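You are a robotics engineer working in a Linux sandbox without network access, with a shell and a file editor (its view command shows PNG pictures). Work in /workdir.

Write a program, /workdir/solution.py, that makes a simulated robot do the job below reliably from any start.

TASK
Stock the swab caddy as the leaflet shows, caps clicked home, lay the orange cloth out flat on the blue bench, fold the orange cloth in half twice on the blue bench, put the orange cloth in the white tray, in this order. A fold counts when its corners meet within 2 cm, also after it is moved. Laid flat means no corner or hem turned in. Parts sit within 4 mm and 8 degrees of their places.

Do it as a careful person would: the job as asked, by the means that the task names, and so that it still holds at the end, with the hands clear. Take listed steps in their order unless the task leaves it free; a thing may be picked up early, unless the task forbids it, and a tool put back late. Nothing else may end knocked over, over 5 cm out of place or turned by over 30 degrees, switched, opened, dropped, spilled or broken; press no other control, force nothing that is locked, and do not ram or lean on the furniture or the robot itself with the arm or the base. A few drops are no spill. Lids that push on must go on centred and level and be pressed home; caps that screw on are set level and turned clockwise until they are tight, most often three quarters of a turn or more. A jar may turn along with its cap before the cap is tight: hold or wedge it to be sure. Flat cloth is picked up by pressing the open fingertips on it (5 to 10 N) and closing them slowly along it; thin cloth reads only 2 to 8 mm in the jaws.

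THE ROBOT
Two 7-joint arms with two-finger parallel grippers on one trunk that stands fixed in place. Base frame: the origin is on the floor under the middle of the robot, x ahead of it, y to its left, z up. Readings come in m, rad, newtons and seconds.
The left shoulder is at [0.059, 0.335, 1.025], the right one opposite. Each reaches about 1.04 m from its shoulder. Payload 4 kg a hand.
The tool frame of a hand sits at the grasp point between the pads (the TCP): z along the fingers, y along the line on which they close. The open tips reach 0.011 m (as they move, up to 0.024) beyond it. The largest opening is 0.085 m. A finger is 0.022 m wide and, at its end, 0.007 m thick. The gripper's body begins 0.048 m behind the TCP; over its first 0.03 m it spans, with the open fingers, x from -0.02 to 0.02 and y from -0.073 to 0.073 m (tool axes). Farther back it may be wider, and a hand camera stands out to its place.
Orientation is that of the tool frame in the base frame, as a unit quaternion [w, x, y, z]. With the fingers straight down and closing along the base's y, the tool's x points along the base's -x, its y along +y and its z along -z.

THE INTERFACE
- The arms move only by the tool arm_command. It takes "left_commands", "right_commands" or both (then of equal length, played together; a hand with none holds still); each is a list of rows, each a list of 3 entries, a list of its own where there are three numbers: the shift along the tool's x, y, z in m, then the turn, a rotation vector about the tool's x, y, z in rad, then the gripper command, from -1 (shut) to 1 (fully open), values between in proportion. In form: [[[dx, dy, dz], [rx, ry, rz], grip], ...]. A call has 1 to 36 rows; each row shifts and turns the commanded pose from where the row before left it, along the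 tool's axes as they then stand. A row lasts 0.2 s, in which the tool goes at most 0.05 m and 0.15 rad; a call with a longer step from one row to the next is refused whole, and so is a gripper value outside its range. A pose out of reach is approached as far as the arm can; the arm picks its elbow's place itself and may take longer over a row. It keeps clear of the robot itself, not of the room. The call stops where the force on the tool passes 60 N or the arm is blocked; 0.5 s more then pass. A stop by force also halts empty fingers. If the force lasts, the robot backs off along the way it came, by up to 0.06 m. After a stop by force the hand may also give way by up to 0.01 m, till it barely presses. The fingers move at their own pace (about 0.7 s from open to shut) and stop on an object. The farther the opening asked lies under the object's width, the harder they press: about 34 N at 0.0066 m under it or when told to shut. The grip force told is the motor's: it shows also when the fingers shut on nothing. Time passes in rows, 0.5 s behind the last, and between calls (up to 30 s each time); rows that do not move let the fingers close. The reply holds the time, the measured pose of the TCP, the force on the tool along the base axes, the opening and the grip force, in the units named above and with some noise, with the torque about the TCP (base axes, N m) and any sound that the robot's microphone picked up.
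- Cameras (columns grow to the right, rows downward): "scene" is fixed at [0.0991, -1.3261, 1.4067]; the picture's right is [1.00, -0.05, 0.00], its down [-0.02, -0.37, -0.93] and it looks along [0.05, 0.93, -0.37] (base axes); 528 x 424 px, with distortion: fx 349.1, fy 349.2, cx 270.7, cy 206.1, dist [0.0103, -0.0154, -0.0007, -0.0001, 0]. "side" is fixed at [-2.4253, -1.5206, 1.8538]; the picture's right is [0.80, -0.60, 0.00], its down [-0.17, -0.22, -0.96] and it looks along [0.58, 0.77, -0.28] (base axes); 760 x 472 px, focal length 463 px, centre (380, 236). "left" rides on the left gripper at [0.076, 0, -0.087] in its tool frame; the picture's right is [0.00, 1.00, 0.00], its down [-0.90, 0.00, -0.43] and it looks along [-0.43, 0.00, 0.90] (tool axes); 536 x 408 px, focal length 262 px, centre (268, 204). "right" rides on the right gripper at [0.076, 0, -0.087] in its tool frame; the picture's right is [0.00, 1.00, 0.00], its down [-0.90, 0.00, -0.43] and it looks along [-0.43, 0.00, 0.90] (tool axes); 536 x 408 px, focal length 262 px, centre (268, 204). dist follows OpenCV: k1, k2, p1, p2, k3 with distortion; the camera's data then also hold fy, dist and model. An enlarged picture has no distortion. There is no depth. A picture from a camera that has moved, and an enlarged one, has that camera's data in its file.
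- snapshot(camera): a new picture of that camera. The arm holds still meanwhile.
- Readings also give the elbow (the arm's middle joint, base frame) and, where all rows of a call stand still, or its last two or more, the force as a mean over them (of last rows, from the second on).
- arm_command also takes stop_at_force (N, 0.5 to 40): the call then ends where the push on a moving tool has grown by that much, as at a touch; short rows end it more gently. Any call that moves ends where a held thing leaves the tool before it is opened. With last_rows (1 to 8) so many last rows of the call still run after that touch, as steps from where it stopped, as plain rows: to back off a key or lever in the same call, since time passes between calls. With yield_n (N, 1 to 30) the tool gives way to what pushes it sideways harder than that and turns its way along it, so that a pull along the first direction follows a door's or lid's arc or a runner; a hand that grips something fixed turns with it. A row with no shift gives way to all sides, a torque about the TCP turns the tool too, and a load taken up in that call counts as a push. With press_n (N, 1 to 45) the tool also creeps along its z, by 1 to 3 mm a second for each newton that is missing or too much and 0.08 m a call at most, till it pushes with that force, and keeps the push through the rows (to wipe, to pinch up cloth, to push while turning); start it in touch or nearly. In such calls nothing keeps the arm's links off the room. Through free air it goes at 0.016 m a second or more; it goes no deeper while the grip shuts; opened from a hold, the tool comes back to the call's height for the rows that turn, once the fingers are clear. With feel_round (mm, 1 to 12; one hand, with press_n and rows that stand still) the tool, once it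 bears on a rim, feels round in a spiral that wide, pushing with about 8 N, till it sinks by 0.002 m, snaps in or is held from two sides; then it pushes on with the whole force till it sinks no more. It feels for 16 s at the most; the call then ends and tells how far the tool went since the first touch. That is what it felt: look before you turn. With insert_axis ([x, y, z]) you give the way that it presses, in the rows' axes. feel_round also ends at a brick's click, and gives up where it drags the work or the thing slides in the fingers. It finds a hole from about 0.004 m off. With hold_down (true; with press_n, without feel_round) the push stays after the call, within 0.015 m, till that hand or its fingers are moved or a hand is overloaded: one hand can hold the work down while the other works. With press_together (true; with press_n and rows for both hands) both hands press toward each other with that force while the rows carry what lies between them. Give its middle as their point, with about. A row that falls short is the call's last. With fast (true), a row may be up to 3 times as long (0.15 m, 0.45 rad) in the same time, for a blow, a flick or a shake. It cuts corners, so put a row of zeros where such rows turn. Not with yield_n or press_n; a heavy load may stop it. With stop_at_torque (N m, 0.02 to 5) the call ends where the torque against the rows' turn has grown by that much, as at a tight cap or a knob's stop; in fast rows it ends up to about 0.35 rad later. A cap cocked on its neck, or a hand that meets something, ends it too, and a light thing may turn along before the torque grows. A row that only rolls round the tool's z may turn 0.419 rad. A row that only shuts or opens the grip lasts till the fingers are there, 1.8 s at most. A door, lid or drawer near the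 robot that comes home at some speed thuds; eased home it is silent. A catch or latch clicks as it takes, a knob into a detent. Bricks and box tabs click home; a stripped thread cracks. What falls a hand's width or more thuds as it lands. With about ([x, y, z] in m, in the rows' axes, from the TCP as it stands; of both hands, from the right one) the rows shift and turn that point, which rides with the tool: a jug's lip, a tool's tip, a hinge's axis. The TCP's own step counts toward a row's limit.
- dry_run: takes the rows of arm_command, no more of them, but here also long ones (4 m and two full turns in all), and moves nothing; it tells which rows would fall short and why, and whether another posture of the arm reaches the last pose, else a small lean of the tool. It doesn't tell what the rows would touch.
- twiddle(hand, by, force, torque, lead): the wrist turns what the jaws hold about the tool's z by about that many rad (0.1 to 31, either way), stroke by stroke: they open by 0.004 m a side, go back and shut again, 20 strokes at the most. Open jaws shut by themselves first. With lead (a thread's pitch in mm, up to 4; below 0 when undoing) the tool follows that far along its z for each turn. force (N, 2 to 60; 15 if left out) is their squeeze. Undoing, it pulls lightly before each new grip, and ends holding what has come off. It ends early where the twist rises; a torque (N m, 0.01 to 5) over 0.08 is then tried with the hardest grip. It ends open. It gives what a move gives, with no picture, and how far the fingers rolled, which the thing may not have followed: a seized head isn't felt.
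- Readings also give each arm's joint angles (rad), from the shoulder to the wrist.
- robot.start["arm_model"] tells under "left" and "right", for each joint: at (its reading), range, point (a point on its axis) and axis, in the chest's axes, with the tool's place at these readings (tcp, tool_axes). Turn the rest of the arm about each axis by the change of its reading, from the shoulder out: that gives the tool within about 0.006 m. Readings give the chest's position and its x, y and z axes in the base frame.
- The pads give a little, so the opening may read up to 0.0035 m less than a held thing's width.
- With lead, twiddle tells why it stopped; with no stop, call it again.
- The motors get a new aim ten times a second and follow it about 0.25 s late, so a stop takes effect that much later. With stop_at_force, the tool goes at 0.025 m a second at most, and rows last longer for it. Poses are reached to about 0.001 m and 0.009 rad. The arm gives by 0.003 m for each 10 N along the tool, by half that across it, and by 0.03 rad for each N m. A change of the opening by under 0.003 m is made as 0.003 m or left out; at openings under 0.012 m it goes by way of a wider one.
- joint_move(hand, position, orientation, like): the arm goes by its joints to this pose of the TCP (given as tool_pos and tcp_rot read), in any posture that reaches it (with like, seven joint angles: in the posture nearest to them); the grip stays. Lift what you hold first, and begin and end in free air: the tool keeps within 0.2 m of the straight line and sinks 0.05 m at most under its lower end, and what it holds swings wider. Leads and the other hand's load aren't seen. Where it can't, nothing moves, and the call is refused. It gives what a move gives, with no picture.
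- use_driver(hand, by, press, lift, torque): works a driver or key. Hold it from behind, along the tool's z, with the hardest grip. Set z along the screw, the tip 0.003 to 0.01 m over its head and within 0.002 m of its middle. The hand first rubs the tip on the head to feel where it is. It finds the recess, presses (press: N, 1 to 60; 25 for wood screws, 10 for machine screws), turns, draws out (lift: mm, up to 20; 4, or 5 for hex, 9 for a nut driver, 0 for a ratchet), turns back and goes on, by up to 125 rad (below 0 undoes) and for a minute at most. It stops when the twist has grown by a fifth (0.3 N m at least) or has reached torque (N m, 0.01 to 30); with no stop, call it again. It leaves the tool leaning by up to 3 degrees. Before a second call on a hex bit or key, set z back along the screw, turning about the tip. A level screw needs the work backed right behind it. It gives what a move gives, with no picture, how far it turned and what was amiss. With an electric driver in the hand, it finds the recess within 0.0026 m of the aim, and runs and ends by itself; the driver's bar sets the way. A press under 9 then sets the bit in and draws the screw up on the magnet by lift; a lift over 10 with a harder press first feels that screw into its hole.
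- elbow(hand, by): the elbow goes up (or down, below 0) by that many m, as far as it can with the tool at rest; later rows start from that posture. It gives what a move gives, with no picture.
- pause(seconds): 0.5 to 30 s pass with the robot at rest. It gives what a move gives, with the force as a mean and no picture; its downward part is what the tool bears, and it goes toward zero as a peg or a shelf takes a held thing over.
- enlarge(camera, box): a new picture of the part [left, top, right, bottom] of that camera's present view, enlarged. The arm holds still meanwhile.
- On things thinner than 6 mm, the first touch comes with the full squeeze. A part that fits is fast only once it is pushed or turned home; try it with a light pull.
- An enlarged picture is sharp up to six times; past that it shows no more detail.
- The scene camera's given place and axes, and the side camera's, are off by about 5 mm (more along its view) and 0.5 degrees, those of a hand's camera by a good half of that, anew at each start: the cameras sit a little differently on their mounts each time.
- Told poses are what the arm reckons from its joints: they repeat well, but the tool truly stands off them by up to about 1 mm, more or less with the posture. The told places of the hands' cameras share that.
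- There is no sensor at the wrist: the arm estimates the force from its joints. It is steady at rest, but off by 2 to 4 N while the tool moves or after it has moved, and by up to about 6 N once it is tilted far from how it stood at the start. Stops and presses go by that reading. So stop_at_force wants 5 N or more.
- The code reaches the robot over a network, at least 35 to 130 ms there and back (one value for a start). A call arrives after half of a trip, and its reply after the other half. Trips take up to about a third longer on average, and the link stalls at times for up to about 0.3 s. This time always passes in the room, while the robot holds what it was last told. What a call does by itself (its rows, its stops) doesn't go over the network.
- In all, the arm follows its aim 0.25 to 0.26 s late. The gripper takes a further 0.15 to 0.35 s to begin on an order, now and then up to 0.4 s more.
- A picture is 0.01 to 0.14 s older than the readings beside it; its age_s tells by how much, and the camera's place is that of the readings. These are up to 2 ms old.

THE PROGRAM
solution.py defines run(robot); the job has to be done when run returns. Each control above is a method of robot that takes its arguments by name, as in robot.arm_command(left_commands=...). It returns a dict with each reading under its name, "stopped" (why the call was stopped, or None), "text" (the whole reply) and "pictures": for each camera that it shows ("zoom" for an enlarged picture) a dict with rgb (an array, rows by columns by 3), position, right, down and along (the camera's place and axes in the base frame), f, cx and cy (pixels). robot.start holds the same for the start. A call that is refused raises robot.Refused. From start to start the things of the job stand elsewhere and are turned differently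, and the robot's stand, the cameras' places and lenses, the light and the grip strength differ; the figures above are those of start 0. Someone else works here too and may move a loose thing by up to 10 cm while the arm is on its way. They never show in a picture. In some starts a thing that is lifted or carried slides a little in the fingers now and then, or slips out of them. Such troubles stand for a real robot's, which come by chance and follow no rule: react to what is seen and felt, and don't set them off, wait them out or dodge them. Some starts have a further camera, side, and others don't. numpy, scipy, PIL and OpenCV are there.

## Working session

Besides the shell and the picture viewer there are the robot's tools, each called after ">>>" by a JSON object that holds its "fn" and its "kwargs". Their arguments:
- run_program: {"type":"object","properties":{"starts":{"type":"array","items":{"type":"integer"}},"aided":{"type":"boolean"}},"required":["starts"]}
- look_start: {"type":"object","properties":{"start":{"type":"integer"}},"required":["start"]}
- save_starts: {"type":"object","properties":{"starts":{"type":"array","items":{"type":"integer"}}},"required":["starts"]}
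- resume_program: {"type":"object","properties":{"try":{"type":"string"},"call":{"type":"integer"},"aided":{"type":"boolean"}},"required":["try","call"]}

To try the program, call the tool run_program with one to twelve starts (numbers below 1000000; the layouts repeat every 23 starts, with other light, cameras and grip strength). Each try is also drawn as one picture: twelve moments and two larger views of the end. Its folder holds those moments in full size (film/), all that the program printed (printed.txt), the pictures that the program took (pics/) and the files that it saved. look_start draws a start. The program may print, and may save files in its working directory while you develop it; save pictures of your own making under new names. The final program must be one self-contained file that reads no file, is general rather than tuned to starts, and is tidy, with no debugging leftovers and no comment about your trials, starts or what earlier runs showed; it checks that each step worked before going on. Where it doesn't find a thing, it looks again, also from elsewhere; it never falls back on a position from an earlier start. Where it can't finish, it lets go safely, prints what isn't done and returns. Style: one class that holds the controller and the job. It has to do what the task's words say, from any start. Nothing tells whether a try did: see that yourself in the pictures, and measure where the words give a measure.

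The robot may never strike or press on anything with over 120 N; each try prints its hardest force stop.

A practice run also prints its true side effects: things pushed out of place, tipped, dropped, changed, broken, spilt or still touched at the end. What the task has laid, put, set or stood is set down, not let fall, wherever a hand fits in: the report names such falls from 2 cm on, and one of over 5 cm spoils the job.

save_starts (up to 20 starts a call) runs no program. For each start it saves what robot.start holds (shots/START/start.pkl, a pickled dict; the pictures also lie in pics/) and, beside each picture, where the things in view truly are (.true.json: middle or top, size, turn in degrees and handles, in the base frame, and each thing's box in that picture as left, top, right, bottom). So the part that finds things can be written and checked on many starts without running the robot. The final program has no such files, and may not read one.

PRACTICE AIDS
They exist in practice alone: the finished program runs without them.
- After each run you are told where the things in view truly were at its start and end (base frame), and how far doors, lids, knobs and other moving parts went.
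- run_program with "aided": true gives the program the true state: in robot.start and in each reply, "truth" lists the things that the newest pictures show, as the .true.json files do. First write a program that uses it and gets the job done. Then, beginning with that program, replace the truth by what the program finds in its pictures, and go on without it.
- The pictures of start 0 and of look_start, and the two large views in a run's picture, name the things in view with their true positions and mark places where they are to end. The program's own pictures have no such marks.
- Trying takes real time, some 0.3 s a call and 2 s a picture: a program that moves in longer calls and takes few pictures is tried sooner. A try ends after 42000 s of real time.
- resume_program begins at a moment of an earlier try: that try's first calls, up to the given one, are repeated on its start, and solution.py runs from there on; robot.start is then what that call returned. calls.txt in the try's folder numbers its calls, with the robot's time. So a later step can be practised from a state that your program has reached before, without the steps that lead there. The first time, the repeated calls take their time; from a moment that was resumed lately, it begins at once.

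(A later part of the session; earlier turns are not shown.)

```bash
cd /workdir && wc -l src/*.py && cat build.sh && cat src/1_geometry.py
```

```text
   185 src/1_geometry.py
   291 src/2_caddy.py
   137 src/3_cloth.py
   126 src/4_robot.py
   364 src/5_stock.py
   400 src/6_cloth.py
    13 src/9_end.py
    57 src/dev.py
  1516 src/lib.py
  3089 total
#!/bin/bash
# build.sh           -> clean solution.py
# build.sh dev [x.py] -> with the logging harness (and an experiment file)
cd /workdir; cat src/[0-9]*.py > src/lib.py
if [ "$1" = dev ]; then cat src/lib.py src/dev.py $2 > solution.py; else cp src/lib.py solution.py; fi
python3 -m py_compile solution.py && wc -l solution.py
"""Stocks the swab caddy, lays the orange cloth flat, folds it twice and puts it in the tray."""
from types import SimpleNamespace

import cv2
import numpy as np
from scipy import ndimage
from scipy.optimize import least_squares
from scipy.spatial.transform import Rotation

HANDS = ("left", "right")
SIDE = {"left": 1.0, "right": -1.0}
UP = np.array([0.0, 0.0, 1.0])
FINGERS_DOWN = Rotation.from_euler("x", np.pi)
ELBOW_UP = [-0.1, 0.5, -0.6, 1.4, 0.3, 1.1, -0.5]
WRIST_FLIPPED = [-0.1, 0.5, -0.6, 1.4, -2.8, -1.1, 1.2]
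WRIST_BEHIND_TCP = 0.3095
WRIST_REACH = 0.722
CAMERA_IN_TOOL = np.array([0.076, 0.0, -0.087])
CAMERA_PITCH = 25.5
FULL_OPENING = 0.085
TOUCH_FORCE = 6.0


class Unfinished(Exception):
    """A step that could not be completed."""


class Setback(Exception):
    """A move with the cloth that went wrong, after which the cloth is put down and looked at anew."""


# ---------------------------------------------------------------- geometry

def heading(degrees):
    angle = np.radians(degrees)
    return np.stack([np.cos(angle), np.sin(angle)], -1)


def bearing(vector):
    return float(np.degrees(np.arctan2(vector[1], vector[0])))


def length(vector):
    return np.linalg.norm(vector, axis=-1)


def unit(vector):
    return vector / (length(vector)[..., None] + 1e-12)


def at_height(xy, z):
    xy = np.asarray(xy, float)[..., :2]
    return np.concatenate([xy, np.broadcast_to(z, xy.shape[:-1])[..., None]], -1)


def grid(xs, ys):
    return np.stack(np.meshgrid(xs, ys, indexing="ij"), -1).reshape(-1, 2)


def ramp(value, low, high):
    return np.clip((value - low) / (high - low), 0.0, 1.0)


def attitude(spin, lean=0.0, toward=None):
    """A hand's attitude: its spin about the vertical and the lean of its fingers along x and y, in degrees."""
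    return np.r_[spin, lean * heading(spin if toward is None else toward)]


def spin_along(direction, hand="left"):
    """The spin that turns the camera's side of the hand this way, within what the wrist can turn."""
    return SIDE[hand] * ((SIDE[hand] * bearing(direction) + 205) % 360 - 205)


def turned(vector, degrees):
    c, s = heading(degrees)
    return np.asarray(vector)[..., :2] @ [[c, s], [-s, c]]


def angle_between(first, second):
    return (bearing(second) - bearing(first) + 180) % 360 - 180


def rotation_of(angles):
    lean = Rotation.from_rotvec([angles[2], -angles[1], 0.0], degrees=True)
    return lean * Rotation.from_euler("z", angles[0], degrees=True) * FINGERS_DOWN


def attitude_of(rotation):
    fingers = rotation.apply(UP)
    lean = np.degrees(np.arctan2(length(fingers[:2]), -fingers[2])) * heading(bearing(fingers))
    upright = Rotation.from_rotvec([lean[1], -lean[0], 0.0], degrees=True).inv() * rotation
    return np.r_[bearing(upright.apply([1.0, 0.0, 0.0])), lean]


def shoulder(hand):
    return np.array([0.059, 0.335 * SIDE[hand], 1.025])


def overreach(hand, position, angles):
    """By how much this pose lies beyond the arm's reach; below zero if it is within."""
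    return length(position - WRIST_BEHIND_TCP * rotation_of(angles).apply(UP) - shoulder(hand)) - WRIST_REACH


def within_reach(hand, position, angles):
    """This pose, with the fingers leaned outward as far as the arm needs to reach it."""
    outward = np.r_[0.0, unit((position - shoulder(hand))[:2])]
    trials = [angles + extra * outward for extra in range(0, 60, 2)]
    return position, next((trial for trial in trials if overreach(hand, position, trial) < -0.005), trials[-1])


def fingertip_depth(opening):
    """How far the fingertips stand beyond the TCP at this opening."""
    return np.sqrt(0.0575 ** 2 - (opening / 2 - 0.0057) ** 2) - 0.033


def fingertips_at(spot, angles):
    """The pose in which the lowest edge of the shut fingertips lies on this spot."""
    rotation = rotation_of(angles)
    edge = -0.011 * np.clip(10 * rotation.apply([1.0, 0.0, 0.0])[2], -1, 1)
    return spot - rotation.apply([edge, 0.0, fingertip_depth(0.0)]), angles


def hand_points(opening):
    """Points on the fingers, the gripper's body and its camera, in the tool frame."""
    half, tip = opening / 2, fingertip_depth(opening)
    profile = np.array([(0.011, half + 0.0075, tip), (0.011, half + 0.0075, tip - 0.018),
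                        (0.011, half + 0.014, tip - 0.022), (0.0135, half + 0.016, tip - 0.037),
                        (0.0135, half + 0.031, tip - 0.048), (0.02, 0.069, -0.068), (0.02, 0.069, -0.09)])
    points = []
    for x, y, z in np.linspace(profile[:-1], profile[1:], 4).reshape(-1, 3):
        ys = np.linspace(half if z > tip - 0.045 else 0.0, y, 3)
        points.append(at_height(grid([-x, 0.0, x], np.r_[ys, -ys]), z))
    for z in np.arange(-0.07, -0.32, -0.025):
        points.append(at_height((0.04 if z > -0.14 else 0.05) * heading(np.arange(0, 360, 30)), z))
    for z in (-0.11, -0.077):
        points.append(at_height(grid([0.056, 0.076, 0.096], np.linspace(-0.045, 0.045, 5)), z))
    return np.concatenate(points)


def clearance(points, obstacles):
    """The least distance of these points from upright cylinders, given as rows of x, y, radius and top."""
    beside = length(points[:, None, :2] - obstacles[:, :2]) - obstacles[:, 2]
    return np.maximum(beside, points[:, 2:] - obstacles[:, 3]).min()


def viewpoint(target, angles, distance, row):
    """The TCP position from which a hand's camera sees the target at this distance and picture row."""
    pitch = np.radians(CAMERA_PITCH) + np.arctan((row - 204) / 262)
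    return target - rotation_of(angles).apply(CAMERA_IN_TOOL + distance * np.array([-np.sin(pitch), 0, np.cos(pitch)]))


# ---------------------------------------------------------------- pictures

def view_of(picture, mount):
    """A picture with its camera's place, corrected by the shift and turn of the camera on its mount."""
    axes = np.array([picture["right"], picture["down"], picture["along"]], float).T
    return SimpleNamespace(
        picture=picture, rgb=picture["rgb"], f=picture["f"], centre=np.array([picture["cx"], picture["cy"]]),
        position=np.array(picture["position"]) + axes @ mount[:3],
        axes=axes @ Rotation.from_rotvec(mount[3:]).as_matrix())


def project(view, points):
    local = (np.asarray(points) - view.position) @ view.axes
    return view.centre + view.f * local[..., :2] / np.maximum(local[..., 2:], 1e-3)


def on_plane(view, pixels, z):
    rays = at_height((np.asarray(pixels, float) - view.centre) / view.f, 1.0) @ view.axes.T
    return view.position + rays * ((z - view.position[2]) / rays[..., 2])[..., None]


def sample(view, image, points):
    """The image's values where these points show; nan outside it."""
    if image.ndim == 3:
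        return np.stack([sample(view, image[..., c], points) for c in range(image.shape[2])], -1)
    pixels = project(view, points) - 0.5
    return ndimage.map_coordinates(image, [pixels[..., 1], pixels[..., 0]], np.float32, order=1, cval=np.nan)


def above_fingers(view):
    """A mask of the picture's rows that the hand's own fingers never cover."""
    rows = (np.arange(view.rgb.shape[0]) - view.centre[1]) / view.f < 0.12
    return np.repeat(rows[:, None], view.rgb.shape[1], 1)
```

```bash
cd /workdir && cat src/4_robot.py
```

```text
class Job:
    """The controller of both arms and the job that they do."""

    def __init__(self, robot):
        self.robot = robot
        self.state = robot.start
        self.opening = {hand: FULL_OPENING for hand in HANDS}
        self.mount = {hand: np.zeros(6) for hand in HANDS}
        self.clicked = False
        self.caddy = None
        self.grey = None
        self.bench = None
        self.loose = []
        self.holders = []
        self.stocked = []
        self.held = None
        self.tray = None
        self.front = None
        self.facing = 1
        self.by_hem = False

    # ------------------------------------------------------------ moving

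    def pose(self, hand):
        w, x, y, z = self.state[hand + "_tcp_rot"]
        spin, *lean = attitude_of(Rotation.from_quat([x, y, z, w]))
        return np.array(self.state[hand + "_tool_pos"]), np.r_[spin_along(heading(spin), hand), lean]

    def row(self, hand, shift=(0, 0, 0), turn=(0, 0, 0)):
        grip = float(np.clip(2 * self.opening[hand] / FULL_OPENING - 1, -1, 1))
        return [[float(value) for value in shift], [float(value) for value in turn], grip]

    def play(self, rows, **options):
        """Plays the rows of one or both hands; False if the call was stopped."""
        for first in range(0, len(next(iter(rows.values()))), 36):
            commands = {hand + "_commands": rows[hand][first:first + 36] for hand in rows}
            self.state = self.robot.arm_command(**commands, **options)
            self.clicked = self.clicked or "snap" in str(self.state.get("heard"))
            if self.state["stopped"]:
                return False
        return True

    def move_both(self, *stages, step=0.04, **options):
        """Moves through stages, each of which gives some hands a position and an attitude."""
        poses = {hand: self.pose(hand) for stage in stages for hand in stage}
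        rows = {hand: [] for hand in poses}
        for stage in stages:
            goals = {**poses, **stage}
            count = max(max(length(np.subtract(goals[hand][0], poses[hand][0])) / step,
                            length(goals[hand][1] - poses[hand][1]) / min(7.5, 250 * step), 1) for hand in poses)
            count = int(np.ceil(count))
            for hand in poses:
                shift = np.subtract(goals[hand][0], poses[hand][0]) / count
                turns = [rotation_of(angles) for angles in np.linspace(poses[hand][1], goals[hand][1], count + 1)]
                rows[hand] += [self.row(hand, before.inv().apply(shift), (before.inv() * after).as_rotvec())
                               for before, after in zip(turns, turns[1:])]
            poses = goals
        return self.play(rows, **options)

    def reach(self, *stages, **options):
        """Moves through stages one by one; a setback if a hand does not get there or the cloth that it holds slips."""
        holding = [hand for hand in HANDS if self.has_cloth(hand)]
        for stage in stages:
            for _ in range(2):
                self.move_both(stage, **options)
                if not all(self.has_cloth(hand) for hand in holding):
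                    raise Setback("the cloth slipped")
                if all(length(self.pose(hand)[0] - position) < 0.008 for hand, (position, _) in stage.items()):
                    break
            else:
                raise Setback("a hand did not get to its place")

    def move(self, hand, *poses, **options):
        return self.move_both(*[{hand: pose} for pose in poses], **options)

    def shift(self, hand, offset, **options):
        position, angles = self.pose(hand)
        return self.move(hand, (position + offset, angles), **options)

    def feel(self, hand, position, angles, force=TOUCH_FORCE):
        """Moves slowly toward a pose; False if the hand met something on the way."""
        return self.move(hand, (position, angles), step=0.005, stop_at_force=force)

    def travel(self, hand, position, angles, over):
        """Goes to a pose by way of a height that clears whatever stands on the bench."""
        here, now = self.pose(hand)
        way = [within_reach(hand, at_height(point, over), turn)
               for point, turn in ((here, now), (position, angles)) if point[2] < over - 0.005]
        return self.move(hand, *way, (position, angles))

    def set_opening(self, hands, opening):
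        self.opening.update({hand: opening for hand in hands})
        self.play({hand: [self.row(hand)] for hand in hands})

    def get_ready(self, hand, outward=False):
        """Brings the hand before its shoulder, in the posture for work with its camera ahead or else outward."""
        x, y, z, w = rotation_of(attitude(90 * SIDE[hand] * outward, 10, 0)).as_quat()
        self.state = self.robot.joint_move(hand=hand, position=[0.48, 0.3 * SIDE[hand], 1.02],
                                           orientation=[float(value) for value in (w, x, y, z)],
                                           like=WRIST_FLIPPED if outward else ELBOW_UP)

    def park(self, *hands, outward=False):
        """Takes the hands up and back before their shoulders."""
        poses = {hand: self.pose(hand) for hand in hands}
        self.move_both({hand: within_reach(hand, at_height(position, max(position[2], self.bench + 0.22)), angles)
                        for hand, (position, angles) in poses.items()})
        for hand in hands:
            self.get_ready(hand, outward)

    # ------------------------------------------------------------ looking

    def look(self, hand, target=None, radius=None):
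        """A picture from the hand at rest, enlarged around the target if there is one."""
        self.state = self.robot.pause(seconds=0.5)
        if target is None:
            return view_of(self.robot.snapshot(camera=hand)["pictures"][hand], self.mount[hand])
        position, angles = self.pose(hand)
        local = rotation_of(angles).inv().apply(target - position) - CAMERA_IN_TOOL
        c, s = heading(CAMERA_PITCH)
        depth = local @ [-s, 0, c]
        half = np.clip(262 * radius / depth, 34, 204) * np.array([536 / 408, 1])
        middle = np.clip([268, 204] + 262 * np.array([local[1], local @ [-c, 0, -s]]) / depth, half, [536, 408] - half)
        box = [int(round(value)) for value in np.r_[middle - half, middle + half]]
        return view_of(self.robot.enlarge(camera=hand, box=box)["pictures"]["zoom"], self.mount[hand])
```

```bash
cd /workdir && cat src/6_cloth.py
```

```text
    # ------------------------------------------------------------ seeing the cloth

    def cloth_mask(self, view):
        """The cloth's pixels, without the caddy whose yellow is near its colour."""
        mask = np.uint8(orange_mask(view.rgb))
        block = from_caddy(self.caddy, grid([-1, 1], [-1, 1]) * np.add(CADDY_HALF, 0.006))
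        cv2.fillConvexPoly(mask, cv2.convexHull(np.int32(project(view, np.r_[block, block - CADDY_HEIGHT * UP]))), 0)
        return mask

    def cloth_outline(self, view):
        return outline_of(view, self.cloth_mask(view), self.bench + 0.002)

    def see_cloth(self):
        """The cloth's outline from above, with the hands clear of it; the tray and the bench are noted on the way."""
        self.opening.update(left=FULL_OPENING, right=FULL_OPENING)
        self.park(*HANDS)
        for hand, y in (("right", -0.03), ("right", -0.35), ("left", 0.3)):
            self.move(hand, ([0.59, y, self.bench + 0.37], attitude(0, 18)))
            view = self.look(hand)
            self.note_tray(view)
            self.front = self.front or find_bench_edge(view, self.bench)
            outline = self.cloth_outline(view)
            if outline is not None and area_of(outline) > 0.005:
                return outline
        raise Unfinished("the cloth was not found")

    def note_tray(self, view):
        tray = find_tray(view, self.bench)
        self.tray = self.tray if tray is None else tray

    def see_beside(self, hand):
        """The outline of the cloth while the other hand holds it, seen from this hand's side of the lane."""
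        position, angles = self.pose(hand)
        self.move(hand, within_reach(hand, at_height(position, max(position[2], self.bench + 0.17)), angles),
                  ([self.front + 0.07, self.lane() + 0.07 * SIDE[hand], self.bench + 0.22], attitude(0, 12)))
        outline = self.cloth_outline(self.look(hand))
        if outline is None:
            raise Setback("the held cloth is not in view")
        return outline

    def sight_corner(self, hand, corner):
        """A corner seen again from close above; None if it is no longer there."""
        outline = self.cloth_outline(self.look(hand, at_height(corner.tip, self.bench), 0.08))
        if outline is None:
            return None
        nearest = edge_point(outline, np.argmin(length(outline - corner.tip)))
        found = [other for other in (find_corners(outline) if corner.angle < 180 else []) + [nearest]
                 if length(other.tip - corner.tip) < 0.025 and other.inward @ corner.inward > 0.8]
        return found[0] if found else None

    def sight_tip(self, hand, expected):
        """The near corner on this hand's side, seen from close by; None if it is not near where it is expected."""
        view = self.look(hand, at_height(expected, self.bench), 0.07)
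        rows, columns = np.nonzero(cv2.erode(self.cloth_mask(view), np.ones((3, 3))))
        points = on_plane(view, np.c_[columns, rows] + 0.5, self.bench + 0.002)[:, :2]
        points = points[length(points - expected) < 0.06]
        tip = points[np.argmax(points @ [-1, SIDE[hand]])] if len(points) > 200 else None
        return tip if tip is not None and length(tip - expected) < 0.045 else None

    def unmoved(self, hand, outline):
        """Whether this hand sees the cloth's border where the outline has it."""
        view = self.look(hand)
        seen = np.where(above_fingers(view), self.cloth_mask(view), np.nan)
        inward = 0.012 * turned(unit(np.roll(outline, -5, 0) - np.roll(outline, 5, 0)), 90)
        steps = np.subtract(*[sample(view, seen, at_height(outline + way, self.bench)) for way in (inward, -inward)])
        return np.nansum(steps) >= 0.5 * np.isfinite(steps).sum()

    def lane(self, points=None):
        """The y at which a shape, by default the flat cloth, has most room between the caddy's board and the tray."""
        square = grid(*[np.linspace(-1, 1, 21)] * 2)
        square = square[np.abs(square).max(1) == 1]
        points = CLOTH_SIDE / 2 * square + [self.front + CLOTH_SIDE / 2, 0] if points is None else points

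        def gaps(border):
            return (border[:, None, 1] - points[:, 1])[np.abs(border[:, None, 0] - points[:, 0]) < 0.015]

        most = gaps(from_caddy(self.caddy, BOARD_MIDDLE + square * BOARD_HALF)).min(initial=0.1)
        least = -1.0 if self.tray is None else gaps(from_caddy(self.tray, square * TRAY_HALF)).max(initial=-1.0)
        return max((most + least) / 2, min(most - 0.015, -0.025))

    # ------------------------------------------------------------ taking hold of the cloth

    def has_cloth(self, hand):
        return self.opening[hand] == 0 and 0.0007 < self.state[hand + "_opening"] < 0.016

    def fingertips(self, hand):
        position, angles = self.pose(hand)
        return position + fingertip_depth(0.0) * rotation_of(angles).apply(UP)

    def jaw(self, hand, spot, height, lean=0.0, way=0.0):
        """The pose with the shut fingertips over a spot, the pads facing this way and the fingers leaning along it."""
        angles = attitude(way + self.facing * SIDE[hand] * 90, lean, way)
        return within_reach(hand, *fingertips_at(at_height(spot, self.bench + height), angles))

    def abreast(self, x, y, height, chord, lean=0.0, way=0.0):
        """Poses for both hands side by side, their fingertips a chord apart about this point."""
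        return {hand: self.jaw(hand, [x, y] + SIDE[hand] * chord / 2 * heading(way + 90), height, lean, way)
                for hand in HANDS}

    def pinch_angles(self, hand, corner, facing):
        """The attitude for shutting the fingers along a corner's middle line, the camera facing this way; or None."""
        spin = spin_along(turned(corner.inward, np.copysign(90, cross(corner.inward, facing))), hand)
        spot, obstacles = at_height(corner.tip + PINCH_INSETS[0] * corner.inward, self.bench), self.obstacles()[1:]
        other = HANDS[hand == "left"]
        tool, turn = self.pose(other)
        wrist = tool - WRIST_BEHIND_TCP * rotation_of(turn).apply(UP)
        arm = np.linspace([tool, self.state[other + "_elbow"]], [wrist, wrist], 8).reshape(-1, 3)
        for lean in sorted(range(-35, 36, 5), key=abs):
            position, angles = fingertips_at(spot, attitude(spin, lean) + np.r_[0.0, 2 * corner.inward])
            rotation = rotation_of(angles)
            own = position + 0.04 * UP - np.outer(np.linspace(0.1, WRIST_BEHIND_TCP, 5), rotation.apply(UP))
            if (-195 < SIDE[hand] * spin < 150 and overreach(hand, position + 0.05 * UP, angles) < -0.003
                    and spot[0] > self.front + 0.025
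                    and clearance(rotation.apply(hand_points(PINCH_OPENING)) + position, obstacles) > 0.004
                    and (not self.has_cloth(other) or length(own[:, None] - arm).min() > 0.16)):
                return angles
        return None

    def pinch(self, hand, corner, angles):
        """Presses the open fingertips on a corner and shuts them along the cloth, deeper in if they hold nothing."""
        def above(rise):
            return fingertips_at(at_height(corner.tip + inset * corner.inward, self.bench + rise), angles)

        if angles is None:
            raise Setback("the corner cannot be reached")
        for inset in PINCH_INSETS:
            self.opening[hand] = PINCH_OPENING
            self.reach(*[{hand: within_reach(hand, *above(rise))} for rise in (0.13, 0.08)])
            corner = self.sight_corner(hand, corner)
            if corner is None:
                break
            self.reach({hand: above(0.04)})
            self.move(hand, above(0.003), step=0.02)
            rows = [self.row(hand)] * 2
            for self.opening[hand] in np.linspace(PINCH_OPENING, 0.0, 10)[1:]:
                rows.append(self.row(hand))
            if not self.play({hand: rows + [self.row(hand)] * 2}, press_n=PINCH_FORCE):
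                self.set_opening([hand], 0.0)
            self.shift(hand, 0.01 * UP)
            if self.has_cloth(hand):
                return
        raise Setback("the corner was not pinched")

    def plan_pair(self, ends):
        """For two ends of an edge, the corner and attitude of each hand; None if they cannot both be pinched."""
        corners = dict(zip(HANDS, sorted(ends, key=lambda corner: -corner.tip[1])))
        span = corners["left"].tip - corners["right"].tip
        outward = span if length(span) < NARROW else -span
        plan = {hand: (corners[hand], self.pinch_angles(hand, corners[hand], SIDE[hand] * outward)) for hand in HANDS}
        return plan if unit(span)[1] > 0.4 and all(angles is not None for _, angles in plan.values()) else None

    def pinch_pair(self, plan):
        self.facing = 1 if length(plan["left"][0].tip - plan["right"][0].tip) < NARROW else -1
        self.reach({hand: within_reach(hand, at_height(corner.tip + [-0.03, 0.1 * SIDE[hand]], self.bench + 0.22), angles)
                    for hand, (corner, angles) in plan.items()})
        for hand, (corner, angles) in plan.items():
            self.pinch(hand, corner, angles)

    def slide(self, outline, corners, inset, chord, way):
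        """Slides the cloth under two fingertips, set in from its far side, to face this way at the bench's edge."""
        middle, now = corners.mean(0), bearing(corners[2] + corners[3] - corners[0] - corners[1])
        spot = (corners[2] + corners[3]) / 2 - inset * heading(now)
        goal = self.front - OVERHANG - np.sort(turned(corners - middle, way - now)[:, 0])[:2].mean()
        path = []
        for x, turn in np.linspace([middle[0], 0], [goal, way - now], 2 + int(abs(way - now) / 10))[1:]:
            y = self.lane(turned(outline[::4] - middle, turn) + [x, 0])
            path.append(([x, y] + turned(spot - middle, turn), now + turn))
        self.facing = int(chord < 0.16)
        self.park(*HANDS)
        self.opening.update(left=0.0, right=0.0)
        self.reach(*[self.abreast(*spot, height, chord, 0, now) for height in (0.14, 0.03)])
        if all(self.unmoved(hand, outline) for hand in HANDS):
            self.move_both(self.abreast(*spot, 0.006, chord, 0, now), step=0.012)
            self.play({hand: [self.row(hand)] * 5 for hand in HANDS}, press_n=6)
            height = np.mean([self.fingertips(hand)[2] for hand in HANDS]) - self.bench
            self.move_both(*[self.abreast(*point, height, chord, 0, angle) for point, angle in path], step=0.015, press_n=6)
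        self.lift(*HANDS)

    def present(self, folds):
        """Slides the cloth till the hem to be taken juts over the bench's edge; gives that hem's left and right end."""
        for _ in range(5):
            outline = self.see_cloth()
            corners = outer_corners(outline)
            y = corners[:, 1].mean()
            crosswise = folds == 1 and length(corners[0] - corners[1]) > length(corners[1] - corners[2])
            if (not crosswise and np.abs(self.front - corners[:2, 0] - OVERHANG).max() < 0.0055
                    and abs(self.lane(outline[::4] - [0, y]) - y) < 0.025):
                return corners[:2]
            if folds == 1:
                self.slide(outline, corners if crosswise else np.roll(corners, -1, 0), 0.01, 0.2, 90)
            else:
                self.slide(outline, corners, *((0.01, 0.12) if folds else (0.2, 0.2)), 0)
        raise Setback("the cloth did not come to the bench's edge")

    def grip_edge(self, ys):
        """Takes the jutting hem by its faces at each hand's y, the lower finger rising along the bench's edge."""
        x, ahead = self.front - 0.003, heading(EDGE_LEAN)[0] / 2
        self.reach({hand: self.jaw(hand, [x - 0.025, y], 0.0, EDGE_LEAN) for hand, y in ys.items()})
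        self.move_both({hand: self.jaw(hand, [x + ahead * EDGE_OPENING, y], 0.0, EDGE_LEAN) for hand, y in ys.items()},
                       step=0.015)
        rows = {hand: [] for hand in ys}
        for hand in ys:
            back = rotation_of(self.pose(hand)[1]).inv().apply([-ahead * EDGE_OPENING / 5, 0.0, 0.0002])
            for self.opening[hand] in np.linspace(EDGE_OPENING, 0.0, 6)[1:]:
                rows[hand].append(self.row(hand, back))
        self.play({hand: rows[hand] + [self.row(hand)] * 3 for hand in ys})
        return all(self.has_cloth(hand) for hand in ys)

    def take_hem(self, folds):
        """Takes the near hem, at both its ends or, of the twice folded cloth, at its middle; gives the ends as held."""
        for _ in range(3):
            ends = self.present(folds)
            hands = HANDS[folds == 2:]
            self.facing = 1
            self.opening.update(left=EDGE_OPENING, right=EDGE_OPENING)
            self.park(*hands, outward=True)
            ys = {hand: ends[HANDS.index(hand), 1] - FINGER_HALF * SIDE[hand] if folds < 2 else ends[:, 1].mean()
                  for hand in hands}
            self.reach(*[{hand: self.jaw(hand, [self.front - 0.03, y], height, lean) for hand, y in ys.items()}
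                         for height, lean in ((0.16, 10), (0.06, EDGE_LEAN - 10))])
            tips = [self.sight_tip(hand, ends[HANDS.index(hand)]) for hand in hands]
            if all(tip is not None and length(tip - end) < 0.015 for tip, end in zip(tips, ends[folds == 2:])):
                if self.grip_edge(ys):
                    return ends
                self.let_go_hem(*hands)
        raise Setback("the hem was not gripped")

    # ------------------------------------------------------------ letting go of the cloth

    def lift(self, *hands):
        self.move_both({hand: within_reach(hand, self.pose(hand)[0] + 0.06 * UP, self.pose(hand)[1]) for hand in hands},
                       step=0.015)

    def release(self, *hands):
        """Opens the fingers a little and lifts them off the cloth."""
        self.set_opening(hands, 0.025)
        self.lift(*hands)

    def let_go_hem(self, *hands):
        """Opens the leaning fingers a little and draws them off the hem."""
        self.set_opening(hands, max(self.state[hand + "_opening"] for hand in hands) + 0.011)
        poses = {hand: self.pose(hand) for hand in hands}
        self.move_both({hand: (position - 0.035 * rotation_of(angles).apply(UP), angles)
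                        for hand, (position, angles) in poses.items()},
                       {hand: (position + at_height(-0.03 * unit(angles[1:]), 0.16), angles * [1, 0.2, 0.2])
                        for hand, (position, angles) in poses.items()}, step=0.02)

    def put_down(self):
        """Lays whatever the hands still hold on the free strip of the bench."""
        holding = [hand for hand in HANDS if self.has_cloth(hand)]
        self.park(*[hand for hand in HANDS if hand not in holding])
        if holding:
            poses = {hand: self.pose(hand) for hand in holding}
            middle = np.mean([position for position, _ in poses.values()], 0)
            goals = (at_height(middle, self.bench + 0.4), [self.front + 0.1, self.lane(), self.bench + 0.4],
                     [self.front + 0.26, self.lane(), self.bench + 0.05])
            self.move_both(*[{hand: within_reach(hand, position - middle + goal, angles * [1, 0, 0])
                              for hand, (position, angles) in poses.items()} for goal in goals], step=0.02)
            self.release(*holding)

    # ------------------------------------------------------------ laying the cloth flat

    def draw(self, chord, y, *points):
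        """Carries the held hem level through points, given by their way past the bench's edge, height and lean."""
        self.reach(*[self.abreast(self.front + x, y, height, chord, lean) for x, height, lean in points], step=0.02)

    def comb(self, chord, y):
        """Draws the hanging cloth up over the bench's edge, which turns out what is tucked under."""
        self.draw(chord, y, (-0.11, 0.33, 5), (-0.11, 0.1, 5), (0.0, 0.08, 5), (0.12, 0.08, 8))

    def stretch(self):
        """Lifts the cloth between both hands and draws it taut; gives the length at which it just goes slack."""
        chord = length(self.fingertips("left") - self.fingertips("right")) - 0.01
        x, y = self.front + 0.05, self.lane()
        self.reach({hand: within_reach(hand, at_height(self.pose(hand)[0], self.bench + 0.2), self.pose(hand)[1])
                    for hand in HANDS}, self.abreast(x, y, 0.33, chord), step=0.025)
        slack = self.move_both(self.abreast(x, y, 0.33, 0.42), step=0.004, stop_at_force=5)
        if slack or not all(self.has_cloth(hand) for hand in HANDS):
            raise Setback("the cloth slipped")
        chord = length(self.fingertips("left") - self.fingertips("right")) - 0.022
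        self.draw(chord, y, (0.05, 0.33, 0))
        return chord

    def lay_out(self, chord):
        """Combs the cloth that hangs by one hem and draws it back flat, so that this hem ends at the bench's edge."""
        y = self.lane()
        self.comb(chord, y)
        self.draw(chord, y, (0.28, 0.12, 35), (0.33, 0.32, 45), (0.3, 0.25, 50), (0.16, 0.1, 50), (0.04, 0.02, 50))
        self.draw(chord - 0.004, y, (-0.004, 0.003, 50))
        self.let_go_hem(*HANDS)

    def spread(self, lead):
        """Lays the pinched cloth out, first taking new corners next to the leading hand's till it holds a whole side."""
        for _ in range(3):
            chord, y, other = self.stretch(), self.lane(), HANDS[lead == "left"]
            if abs(chord - SIDE_CHORD) < 0.015:
                return self.lay_out(chord)
            way = -SIDE[lead] * np.degrees(np.arccos(min(0.27 / chord, 1.0)))
            y += SIDE[lead] * max(0.25 - chord, 0.0) / 2 * (self.facing < 0)
            end = self.front + CLOTH_SIDE + 0.01 - chord / 2 * abs(heading(way)[1])
            self.comb(chord, y)
            self.reach(self.abreast(end - 0.01, y, 0.05, chord, 20, way), self.abreast(end, y, 0.04, chord - 0.025, 20, way),
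                       step=0.02)
            self.release(other)
            held = self.fingertips(lead)[:2]
            corners = [corner for corner in find_corners(self.see_beside(other))
                       if abs(corner.angle - 90) < 20 and 0.2 < length(corner.tip - held) < CLOTH_SIDE + 0.02]
            corner = max(corners, key=lambda corner: SIDE[lead] * corner.tip[1], default=None)
            angles = corner and self.pinch_angles(other, corner, held - corner.tip)
            if angles is None:
                self.shift(lead, [0.01, 0.0, -0.02])
                return self.release(lead)
            self.facing = -1
            self.pinch(other, corner, angles)
            lead = other
        raise Setback("no whole side of the cloth was found")

    def open_up(self, outline):
        """Trails the heap out from its sharpest corner, takes an edge near the far end and spreads it between them."""
        self.park(*HANDS)
        trials = ((hand, corner, self.pinch_angles(hand, corner, facing))
                  for corner in sorted(find_corners(outline), key=lambda corner: corner.angle)
                  for hand in HANDS for facing in np.array([[-1, 0], [1, 0]]))
        hand, corner, angles = next((trial for trial in trials if trial[2] is not None), (None, None, None))
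        self.pinch(hand, corner, angles)
        other, side = HANDS[hand == "left"], SIDE[hand]
        x, y, hanging = self.front + 0.138, self.lane(), attitude(-90 * side)
        self.reach({hand: within_reach(hand, self.pose(hand)[0] + 0.14 * UP, angles)},
                   *[{hand: within_reach(hand, np.array([x, y + side * aside, self.bench + height]), hanging)}
                     for aside, height in ((-0.08, 0.46), (-0.04, 0.39), (0.22, 0.17))], step=0.02)
        outline = self.see_beside(other)
        corner = edge_end(outline, np.argmin(side * outline[:, 1]), -int(side), 0.11)
        self.facing = -1
        self.pinch(other, corner, self.pinch_angles(other, corner, np.array([0, side])))
        self.spread(hand)

    def lay_flat(self):
        """One round of laying the cloth out; True if it is seen to lie flat already."""
        outline = self.see_cloth()
        if has_shape(outline, 0):
            return True
        hems = find_hems(outline)
        box = fit_rectangle(outline)
        near_hem_clean = length(outer_corners(outline) - box)[:2].max() < 0.022
        if area_of(outline) > 0.75 * CLOTH_SIDE ** 2 and near_hem_clean and not self.by_hem:
            self.by_hem = True
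            left, right = self.take_hem(0)
            chord = left[1] - right[1] - 2 * FINGER_HALF
            self.draw(chord, self.lane(), (0.02, 0.1, 40), (0.0, 0.33, 15))
            self.lay_out(chord)
            return False
        self.by_hem = False
        plan = next(filter(None, map(self.plan_pair, hems)), None)
        if plan is None:
            self.open_up(outline)
        else:
            self.park(*HANDS)
            self.pinch_pair(plan)
            self.spread(min(HANDS, key=lambda hand: abs(plan[hand][0].angle - 90)))
        return False

    # ------------------------------------------------------------ folding the cloth and putting it away

    def fold(self, folds):
        """Folds the cloth in half: trails the far hem onto the bench and brings the held one back on top of it."""
        ends = self.take_hem(folds)
        depth = np.mean([self.fingertips(hand)[0] for hand in HANDS]) - ends[:, 0].mean()
        chord, y = ends[0, 1] - ends[1, 1] - 2 * FINGER_HALF, self.lane()
        self.draw(chord, y, (0.02, 0.1, 40), (0.0, 0.33, 15))
        self.comb(chord, y)
        self.draw(chord, y, (0.28, 0.09, 25), (0.23, 0.12, 25), (0.17, 0.12, 30), (0.115, 0.085, 40))
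        ends = np.array([[self.front + 0.05, y + SIDE[hand] * (chord / 2 + FINGER_HALF)] for hand in HANDS])
        for ahead, height, lean in ((0.02, 0.045, 50), (0.0, 0.014 + 0.003 * folds, EDGE_LEAN)):
            tips = [self.sight_tip(hand, end) for hand, end in zip(HANDS, ends)]
            ends = np.array([end if tip is None else tip for tip, end in zip(tips, ends)])
            way = bearing(ends[0] - ends[1]) - 90
            x, y = ends.mean(0) + (depth + ahead) * heading(way)
            self.reach(self.abreast(x, y, height, chord, lean, way), step=0.012)
        self.let_go_hem(*HANDS)
        if not has_shape(self.see_cloth(), folds + 1):
            raise Setback("the fold's corners do not meet")

    def put_away(self):
        """Takes the folded cloth by its hems and draws it flat into the tray."""
        hand = "right"
        self.take_hem(2)
        here = self.fingertips(hand)
        self.reach({hand: self.jaw(hand, here + [0.03, 0, 0], 0.08, 50)}, {hand: self.jaw(hand, here + [0.08, 0, 0], 0.2, 45)},
                   step=0.02)

        def over_tray(along, height, lean):
            way = (self.tray[3] + 45) % 90 - 45
            return {hand: self.jaw(hand, self.tray[:2] + along * heading(way), height, lean, way)}

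        self.reach(over_tray(0.04, 0.2, 45), step=0.02)
        self.note_tray(self.look(hand))
        self.reach(over_tray(0.04, 0.2, 45), over_tray(0.04, 0.145, 45), over_tray(-0.01, 0.1, 45),
                   over_tray(-0.045, 0.055, 40), over_tray(-0.06, 0.02, 35), step=0.015)
        self.let_go_hem(hand)
```

```bash
cd /workdir && cat src/3_cloth.py && cat src/9_end.py && cat src/dev.py
```

```text
# ---------------------------------------------------------------- the cloth and the tray

CLOTH_SIDE = 0.3
OUTLINE_STEP = 0.002
PINCH_OPENING = 0.036
PINCH_INSETS = (0.01, 0.016, 0.024)
PINCH_FORCE = 7
NARROW = 0.235
SIDE_CHORD = 0.265
FINGER_HALF = 0.011
OVERHANG = 0.017
EDGE_LEAN = 55
EDGE_OPENING = 0.05
TRAY_HALF = (0.11, 0.105)
TRAY_HEIGHT = 0.025


def cross(a, b):
    return a[..., 0] * b[..., 1] - a[..., 1] * b[..., 0]


def orange_mask(rgb):
    r, g, b = np.moveaxis(cv2.GaussianBlur(np.float32(rgb), (0, 0), 0.8) + 1, -1, 0)
    return (r > 1.25 * b) & (r > 80) & (g - b > 0.12 * (r - b)) & ((g - b < 0.7 * (r - b)) | (r > 245))


def outline_of(view, mask, z):
    """The outline of the mask's largest patch on this plane, anticlockwise in even steps, or None."""
    contours = cv2.findContours(cv2.morphologyEx(np.uint8(mask), cv2.MORPH_OPEN, np.ones((2, 2))),
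                                cv2.RETR_EXTERNAL, cv2.CHAIN_APPROX_NONE)[0]
    contour = max(contours, key=cv2.contourArea, default=[])
    if len(contour) < 60:
        return None
    points = on_plane(view, ndimage.gaussian_filter1d(contour[:, 0] + 0.0, 1.0, axis=0, mode="wrap"), z)[:, :2]
    points = points if area_of(points) > 0 else points[::-1]
    run = np.r_[0.0, np.cumsum(length(np.roll(points, -1, 0) - points))]
    steps = np.arange(0.0, run[-1], OUTLINE_STEP)
    return np.stack([np.interp(steps, run[:-1], points[:, axis], period=run[-1]) for axis in (0, 1)], -1)


def area_of(outline):
    return cross(outline, np.roll(outline, -1, 0)).sum() / 2


def find_corners(outline):
    """The outline's outward corners, each with its index, tip, inward direction and angle."""
    ahead, behind = (unit(np.roll(outline, -steps, 0) - outline) for steps in (10, -10))
    angles = np.degrees(np.arctan2(cross(ahead, behind), (ahead * behind).sum(1))) % 360
    corners = []
    for index in np.flatnonzero((angles == ndimage.minimum_filter1d(angles, 21, mode="wrap")) & (angles < 140)):
        edges = [np.take(outline, index + way * np.arange(4, 28), 0, mode="wrap") for way in (1, -1)]
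        ways = [unit(edge[12:].mean(0) - edge[:12].mean(0)) for edge in edges]
        corners.append(SimpleNamespace(index=index, tip=outline[index], inward=unit(ways[0] + ways[1]),
                                       angle=angle_between(*ways) % 360))
    return [corner for corner in corners if corner.angle < 150]


def edge_point(outline, index):
    """A point of the outline, described as a corner of 180 degrees."""
    points = np.take(outline, index + np.arange(-7, 8), 0, mode="wrap")
    return SimpleNamespace(index=index % len(outline), tip=points[7], inward=turned(unit(points[-1] - points[0]), 90),
                           angle=180.0)


def edge_end(outline, index, way, longest):
    """The corner or point at which the edge that runs this way from an outline point is no longer straight."""
    edge = np.take(outline, index + way * np.arange(int(longest / OUTLINE_STEP) + 20), 0, mode="wrap") - outline[index]
    count = next(count for count in range(len(edge), 0, -1)
                 if np.abs(cross(edge[:count], unit(edge[count - 1]))).max() < 0.018)
    ends = [corner for corner in find_corners(outline)
            if max(count - 35, 10) < way * (corner.index - index) % len(outline) < count]
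    return min(ends, key=lambda corner: corner.angle, default=edge_point(outline, index + way * (count - 20)))


def find_hems(outline):
    """The straight edges that begin at a square corner, best first, as their two ends in anticlockwise order."""
    hems = []
    for corner in find_corners(outline):
        for way in (1, -1):
            end = edge_end(outline, corner.index, way, CLOTH_SIDE)
            span = (end.tip - corner.tip) * way
            if abs(corner.angle - 90) < 16 and 0.16 < length(span) < CLOTH_SIDE + 0.03:
                worth = length(span) - 0.001 * (abs(corner.angle - 90) + min(abs(end.angle - 90), 40))
                hems.append((worth - 0.06 * unit(span)[1], (corner, end)[::way]))
    return [ends for _, ends in sorted(hems, key=lambda hem: -hem[0])]


def fit_rectangle(outline):
    """The corners of the least rectangle round an outline, anticlockwise from the near left one."""
    box = np.float64(cv2.boxPoints(cv2.minAreaRect(np.float32(outline))))
    box = box if area_of(box) > 0 else box[::-1]
    return np.roll(box, -np.argmax(box[:, 1] - box[:, 0]), 0)


def find_bench_edge(view, bench):
    """The x at which the blue top begins."""
    xs = np.arange(0.35, 0.8, 0.002)
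    r, g, b = sample(view, view.rgb, at_height(grid(xs, np.linspace(-0.3, 0.3, 31)), bench)).T
    blue = ((b > 1.1 * r) & (b > g) & (b > 90)).reshape(len(xs), -1).mean(1)
    return xs[np.argmax(np.cumsum(0.3 - blue))] + 0.002


def outer_corners(outline):
    """The outline's farthest points toward the corners of its rectangle, in their order."""
    box = fit_rectangle(outline)
    ways = unit(unit(box - np.roll(box, 1, 0)) + unit(box - np.roll(box, -1, 0)))
    return outline[np.argmax(outline @ ways.T, 0)] + OUTLINE_STEP * ways


def has_shape(outline, folds):
    """Whether the outline is that of the cloth halved so many times, with nothing turned in or sticking out."""
    box = fit_rectangle(outline)
    sides = np.sort(length(box[:2] - box[1:3])) - CLOTH_SIDE / np.array([1 + (folds > 0), 1 + (folds > 1)])
    border = np.linspace(box, np.roll(box, -1, 0), 12).reshape(-1, 2)
    return np.abs(sides).max() < 0.012 and length(border[:, None] - outline).min(1).max() < (0.02 if folds else 0.015)


def find_tray(view, bench):
    """The tray's pose (x, y, height of its rim and yaw) where the picture shows it pale on blue, or None."""
    r, _, b = np.moveaxis(np.float32(view.rgb) + 1, -1, 0)
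    tint = np.where(above_fingers(view) & ~orange_mask(view.rgb), r / b, np.nan)
    step, z = 0.003, bench + TRAY_HEIGHT
    xs, ys, ticks = np.arange(0.4, 1.1, step), np.arange(-0.7, 0.1, step), step * np.arange(-60, 61)
    plan = sample(view, tint, at_height(grid(xs, ys), z)).reshape(len(xs), -1)
    blue = np.nanpercentile(plan, 30)
    pale = np.float32(np.nan_to_num(2 * ramp((plan - blue) / (1 - blue), 0.35, 0.65) - 1))
    best_score, best = 0.45, None
    for yaw in np.arange(0, 180, 3):
        beyond = (np.abs(turned(grid(ticks, ticks), -yaw)) - TRAY_HALF).max(1).reshape(len(ticks), -1)
        kernel = np.float32(-np.sign(beyond) * (np.abs(beyond) < 0.012))
        scores = cv2.filter2D(pale, -1, kernel / np.abs(kernel).sum(), borderType=cv2.BORDER_CONSTANT)
        row, column = np.unravel_index(scores.argmax(), scores.shape)
        if scores.max() > best_score:
            best_score, best = scores.max(), np.array([xs[row], ys[column], z, yaw])
    return best

    # ------------------------------------------------------------ the job

    def run(self):
        try:
            self.stock_caddy()
        except Unfinished as reason:
            print("Not done:", reason)
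        self.move("left", ([0.6, 0.29, 1.04], attitude(0, 20)))
        self.look("left")


def run(robot):
    Job(robot).run()


# ======================= development harness =======================
import pickle as _pk, sys as _sys, time as _time, functools as _ft, traceback as _tb
np.set_printoptions(precision=4, suppress=True, linewidth=200)
_LOG = open('log.txt', 'w', buffering=1)
_STACK = []
def _fmt(v):
    if isinstance(v, SimpleNamespace):
        if hasattr(v, 'rgb'): return '<view>'
        return '{' + ' '.join(f'{k}={_fmt(x)}' for k, x in vars(v).items()) + '}'
    if isinstance(v, np.ndarray): return np.array2string(v, precision=4).replace('\n', '') if v.size < 13 else f'<{v.shape}>'
    if isinstance(v, (tuple, list)): return '(' + ', '.join(map(_fmt, v)) + ')' if len(v) < 13 else f'<{len(v)} items>'
    if isinstance(v, dict): return '<pic>' if 'rgb' in v else '{' + ' '.join(f'{k}:{_fmt(x)}' for k, x in v.items()) + '}'
    if isinstance(v, (float, np.floating)): return f'{v:.4g}'
    if callable(v): return '<f>'
    return str(v)
def note(*a): print('  ' * len(_STACK) + ' '.join(map(_fmt, a)), file=_LOG)
class _Proxy:
    def __init__(s, robot): s._r = robot; s.start = robot.start; s.Refused = robot.Refused; s.n = DEV.get('first', 0); s.truth = robot.start.get('truth'); s.job = None
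    def __getattr__(s, name):
        def call(**k):
            r = getattr(s._r, name)(**k); s.n += 1
            if r.get('truth'): s.truth = r['truth']
            if name in ('snapshot', 'enlarge'):
                p = r['pictures']['zoom' if name == 'enlarge' else k['camera']]; tag = '%04d_%s' % (s.n, _STACK[-1] if _STACK else 'top')
                _pk.dump(dict(pic=p, truth=r.get('truth'), cam=k['camera'], job={a: b for a, b in vars(s.job).items() if a != 'robot' and a != 'state'}, state={a: b for a, b in s.job.state.items() if a != 'pictures'}), open(tag + '.pkl', 'wb'))
                note('#%d' % s.n, 'pic', tag); DEV.get('on_pic', lambda *a: 0)(s, r)
            elif name != 'pause' and 'time' in r:
                hs = [h for h in HANDS if h + '_commands' in k or k.get('hand') == h]
                note('#%d' % s.n, 't%.1f' % r['time'], *['%s %s F%s op %.4f' % (h[0], r[h + '_tool_pos'], r[h + '_force'], r[h + '_opening']) for h in hs],
                     *['%s=%s' % (a, _fmt(b)) for a, b in k.items() if a in ('stop_at_force', 'press_n', 'feel_round')], ('STOP ' + r['stopped'][:70]) if r['stopped'] else '', ('HEARD ' + str(r['heard'])) if r.get('heard') else '', *['SHORT ' + l[:6] + l[l.find('(row'):][:110] for l in r['text'].split('\n') if 'out of reach' in l or 'fell short' in l], *(['Q' + str(np.round(r[h + '_joint angles'], 1)) for h in hs] if DEV.get('joints') else []))
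            return r
        return call
def _trace(f, name):
    @_ft.wraps(f)
    def g(*a, **k):
        note('>', name, *[x for x in a if not isinstance(x, Job)]); _STACK.append(name)
        try: r = f(*a, **k)
        finally: _STACK.pop()
        note('<', name, r); DEV.get('after_' + name, lambda *a: 0)(r, *a); return r
    return g
def _trace1(f, name):
    def g(*a, **k):
        r = f(*a, **k); note('=', name, [x for x in a if isinstance(x, (str, bool))], r); return r
    return g
DEV = {}
def _install():
    quiet = {'pose', 'row', 'play', 'move', 'move_both', 'shift', 'feel', 'travel', 'set_opening', 'look', 'seat', 'obstacles', 'hold_position', 'room', 'holds', 'note_grip', 'tell_colours', 'cloth_mask', 'cloth_outline', 'has_cloth', 'park','lane','fingertips','abreast','plan_pair', 'pinch_angles', 'run', '__init__'} | DEV.get('quiet', set())
    for n, f in list(vars(Job).items()):
        if callable(f) and n not in quiet: setattr(Job, n, _trace(f, n))
    for n in ['fit_caddy', 'find_part', 'find_rim', 'find_held'] + DEV.get('loud', []): globals()[n] = _trace1(globals()[n], n)
def run(robot):
    _install(); p = _Proxy(robot); job = Job(p); p.job = job
    try: DEV.get('main', Job.run)(job)
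    except Exception:
        note(_tb.format_exc()); raise
```

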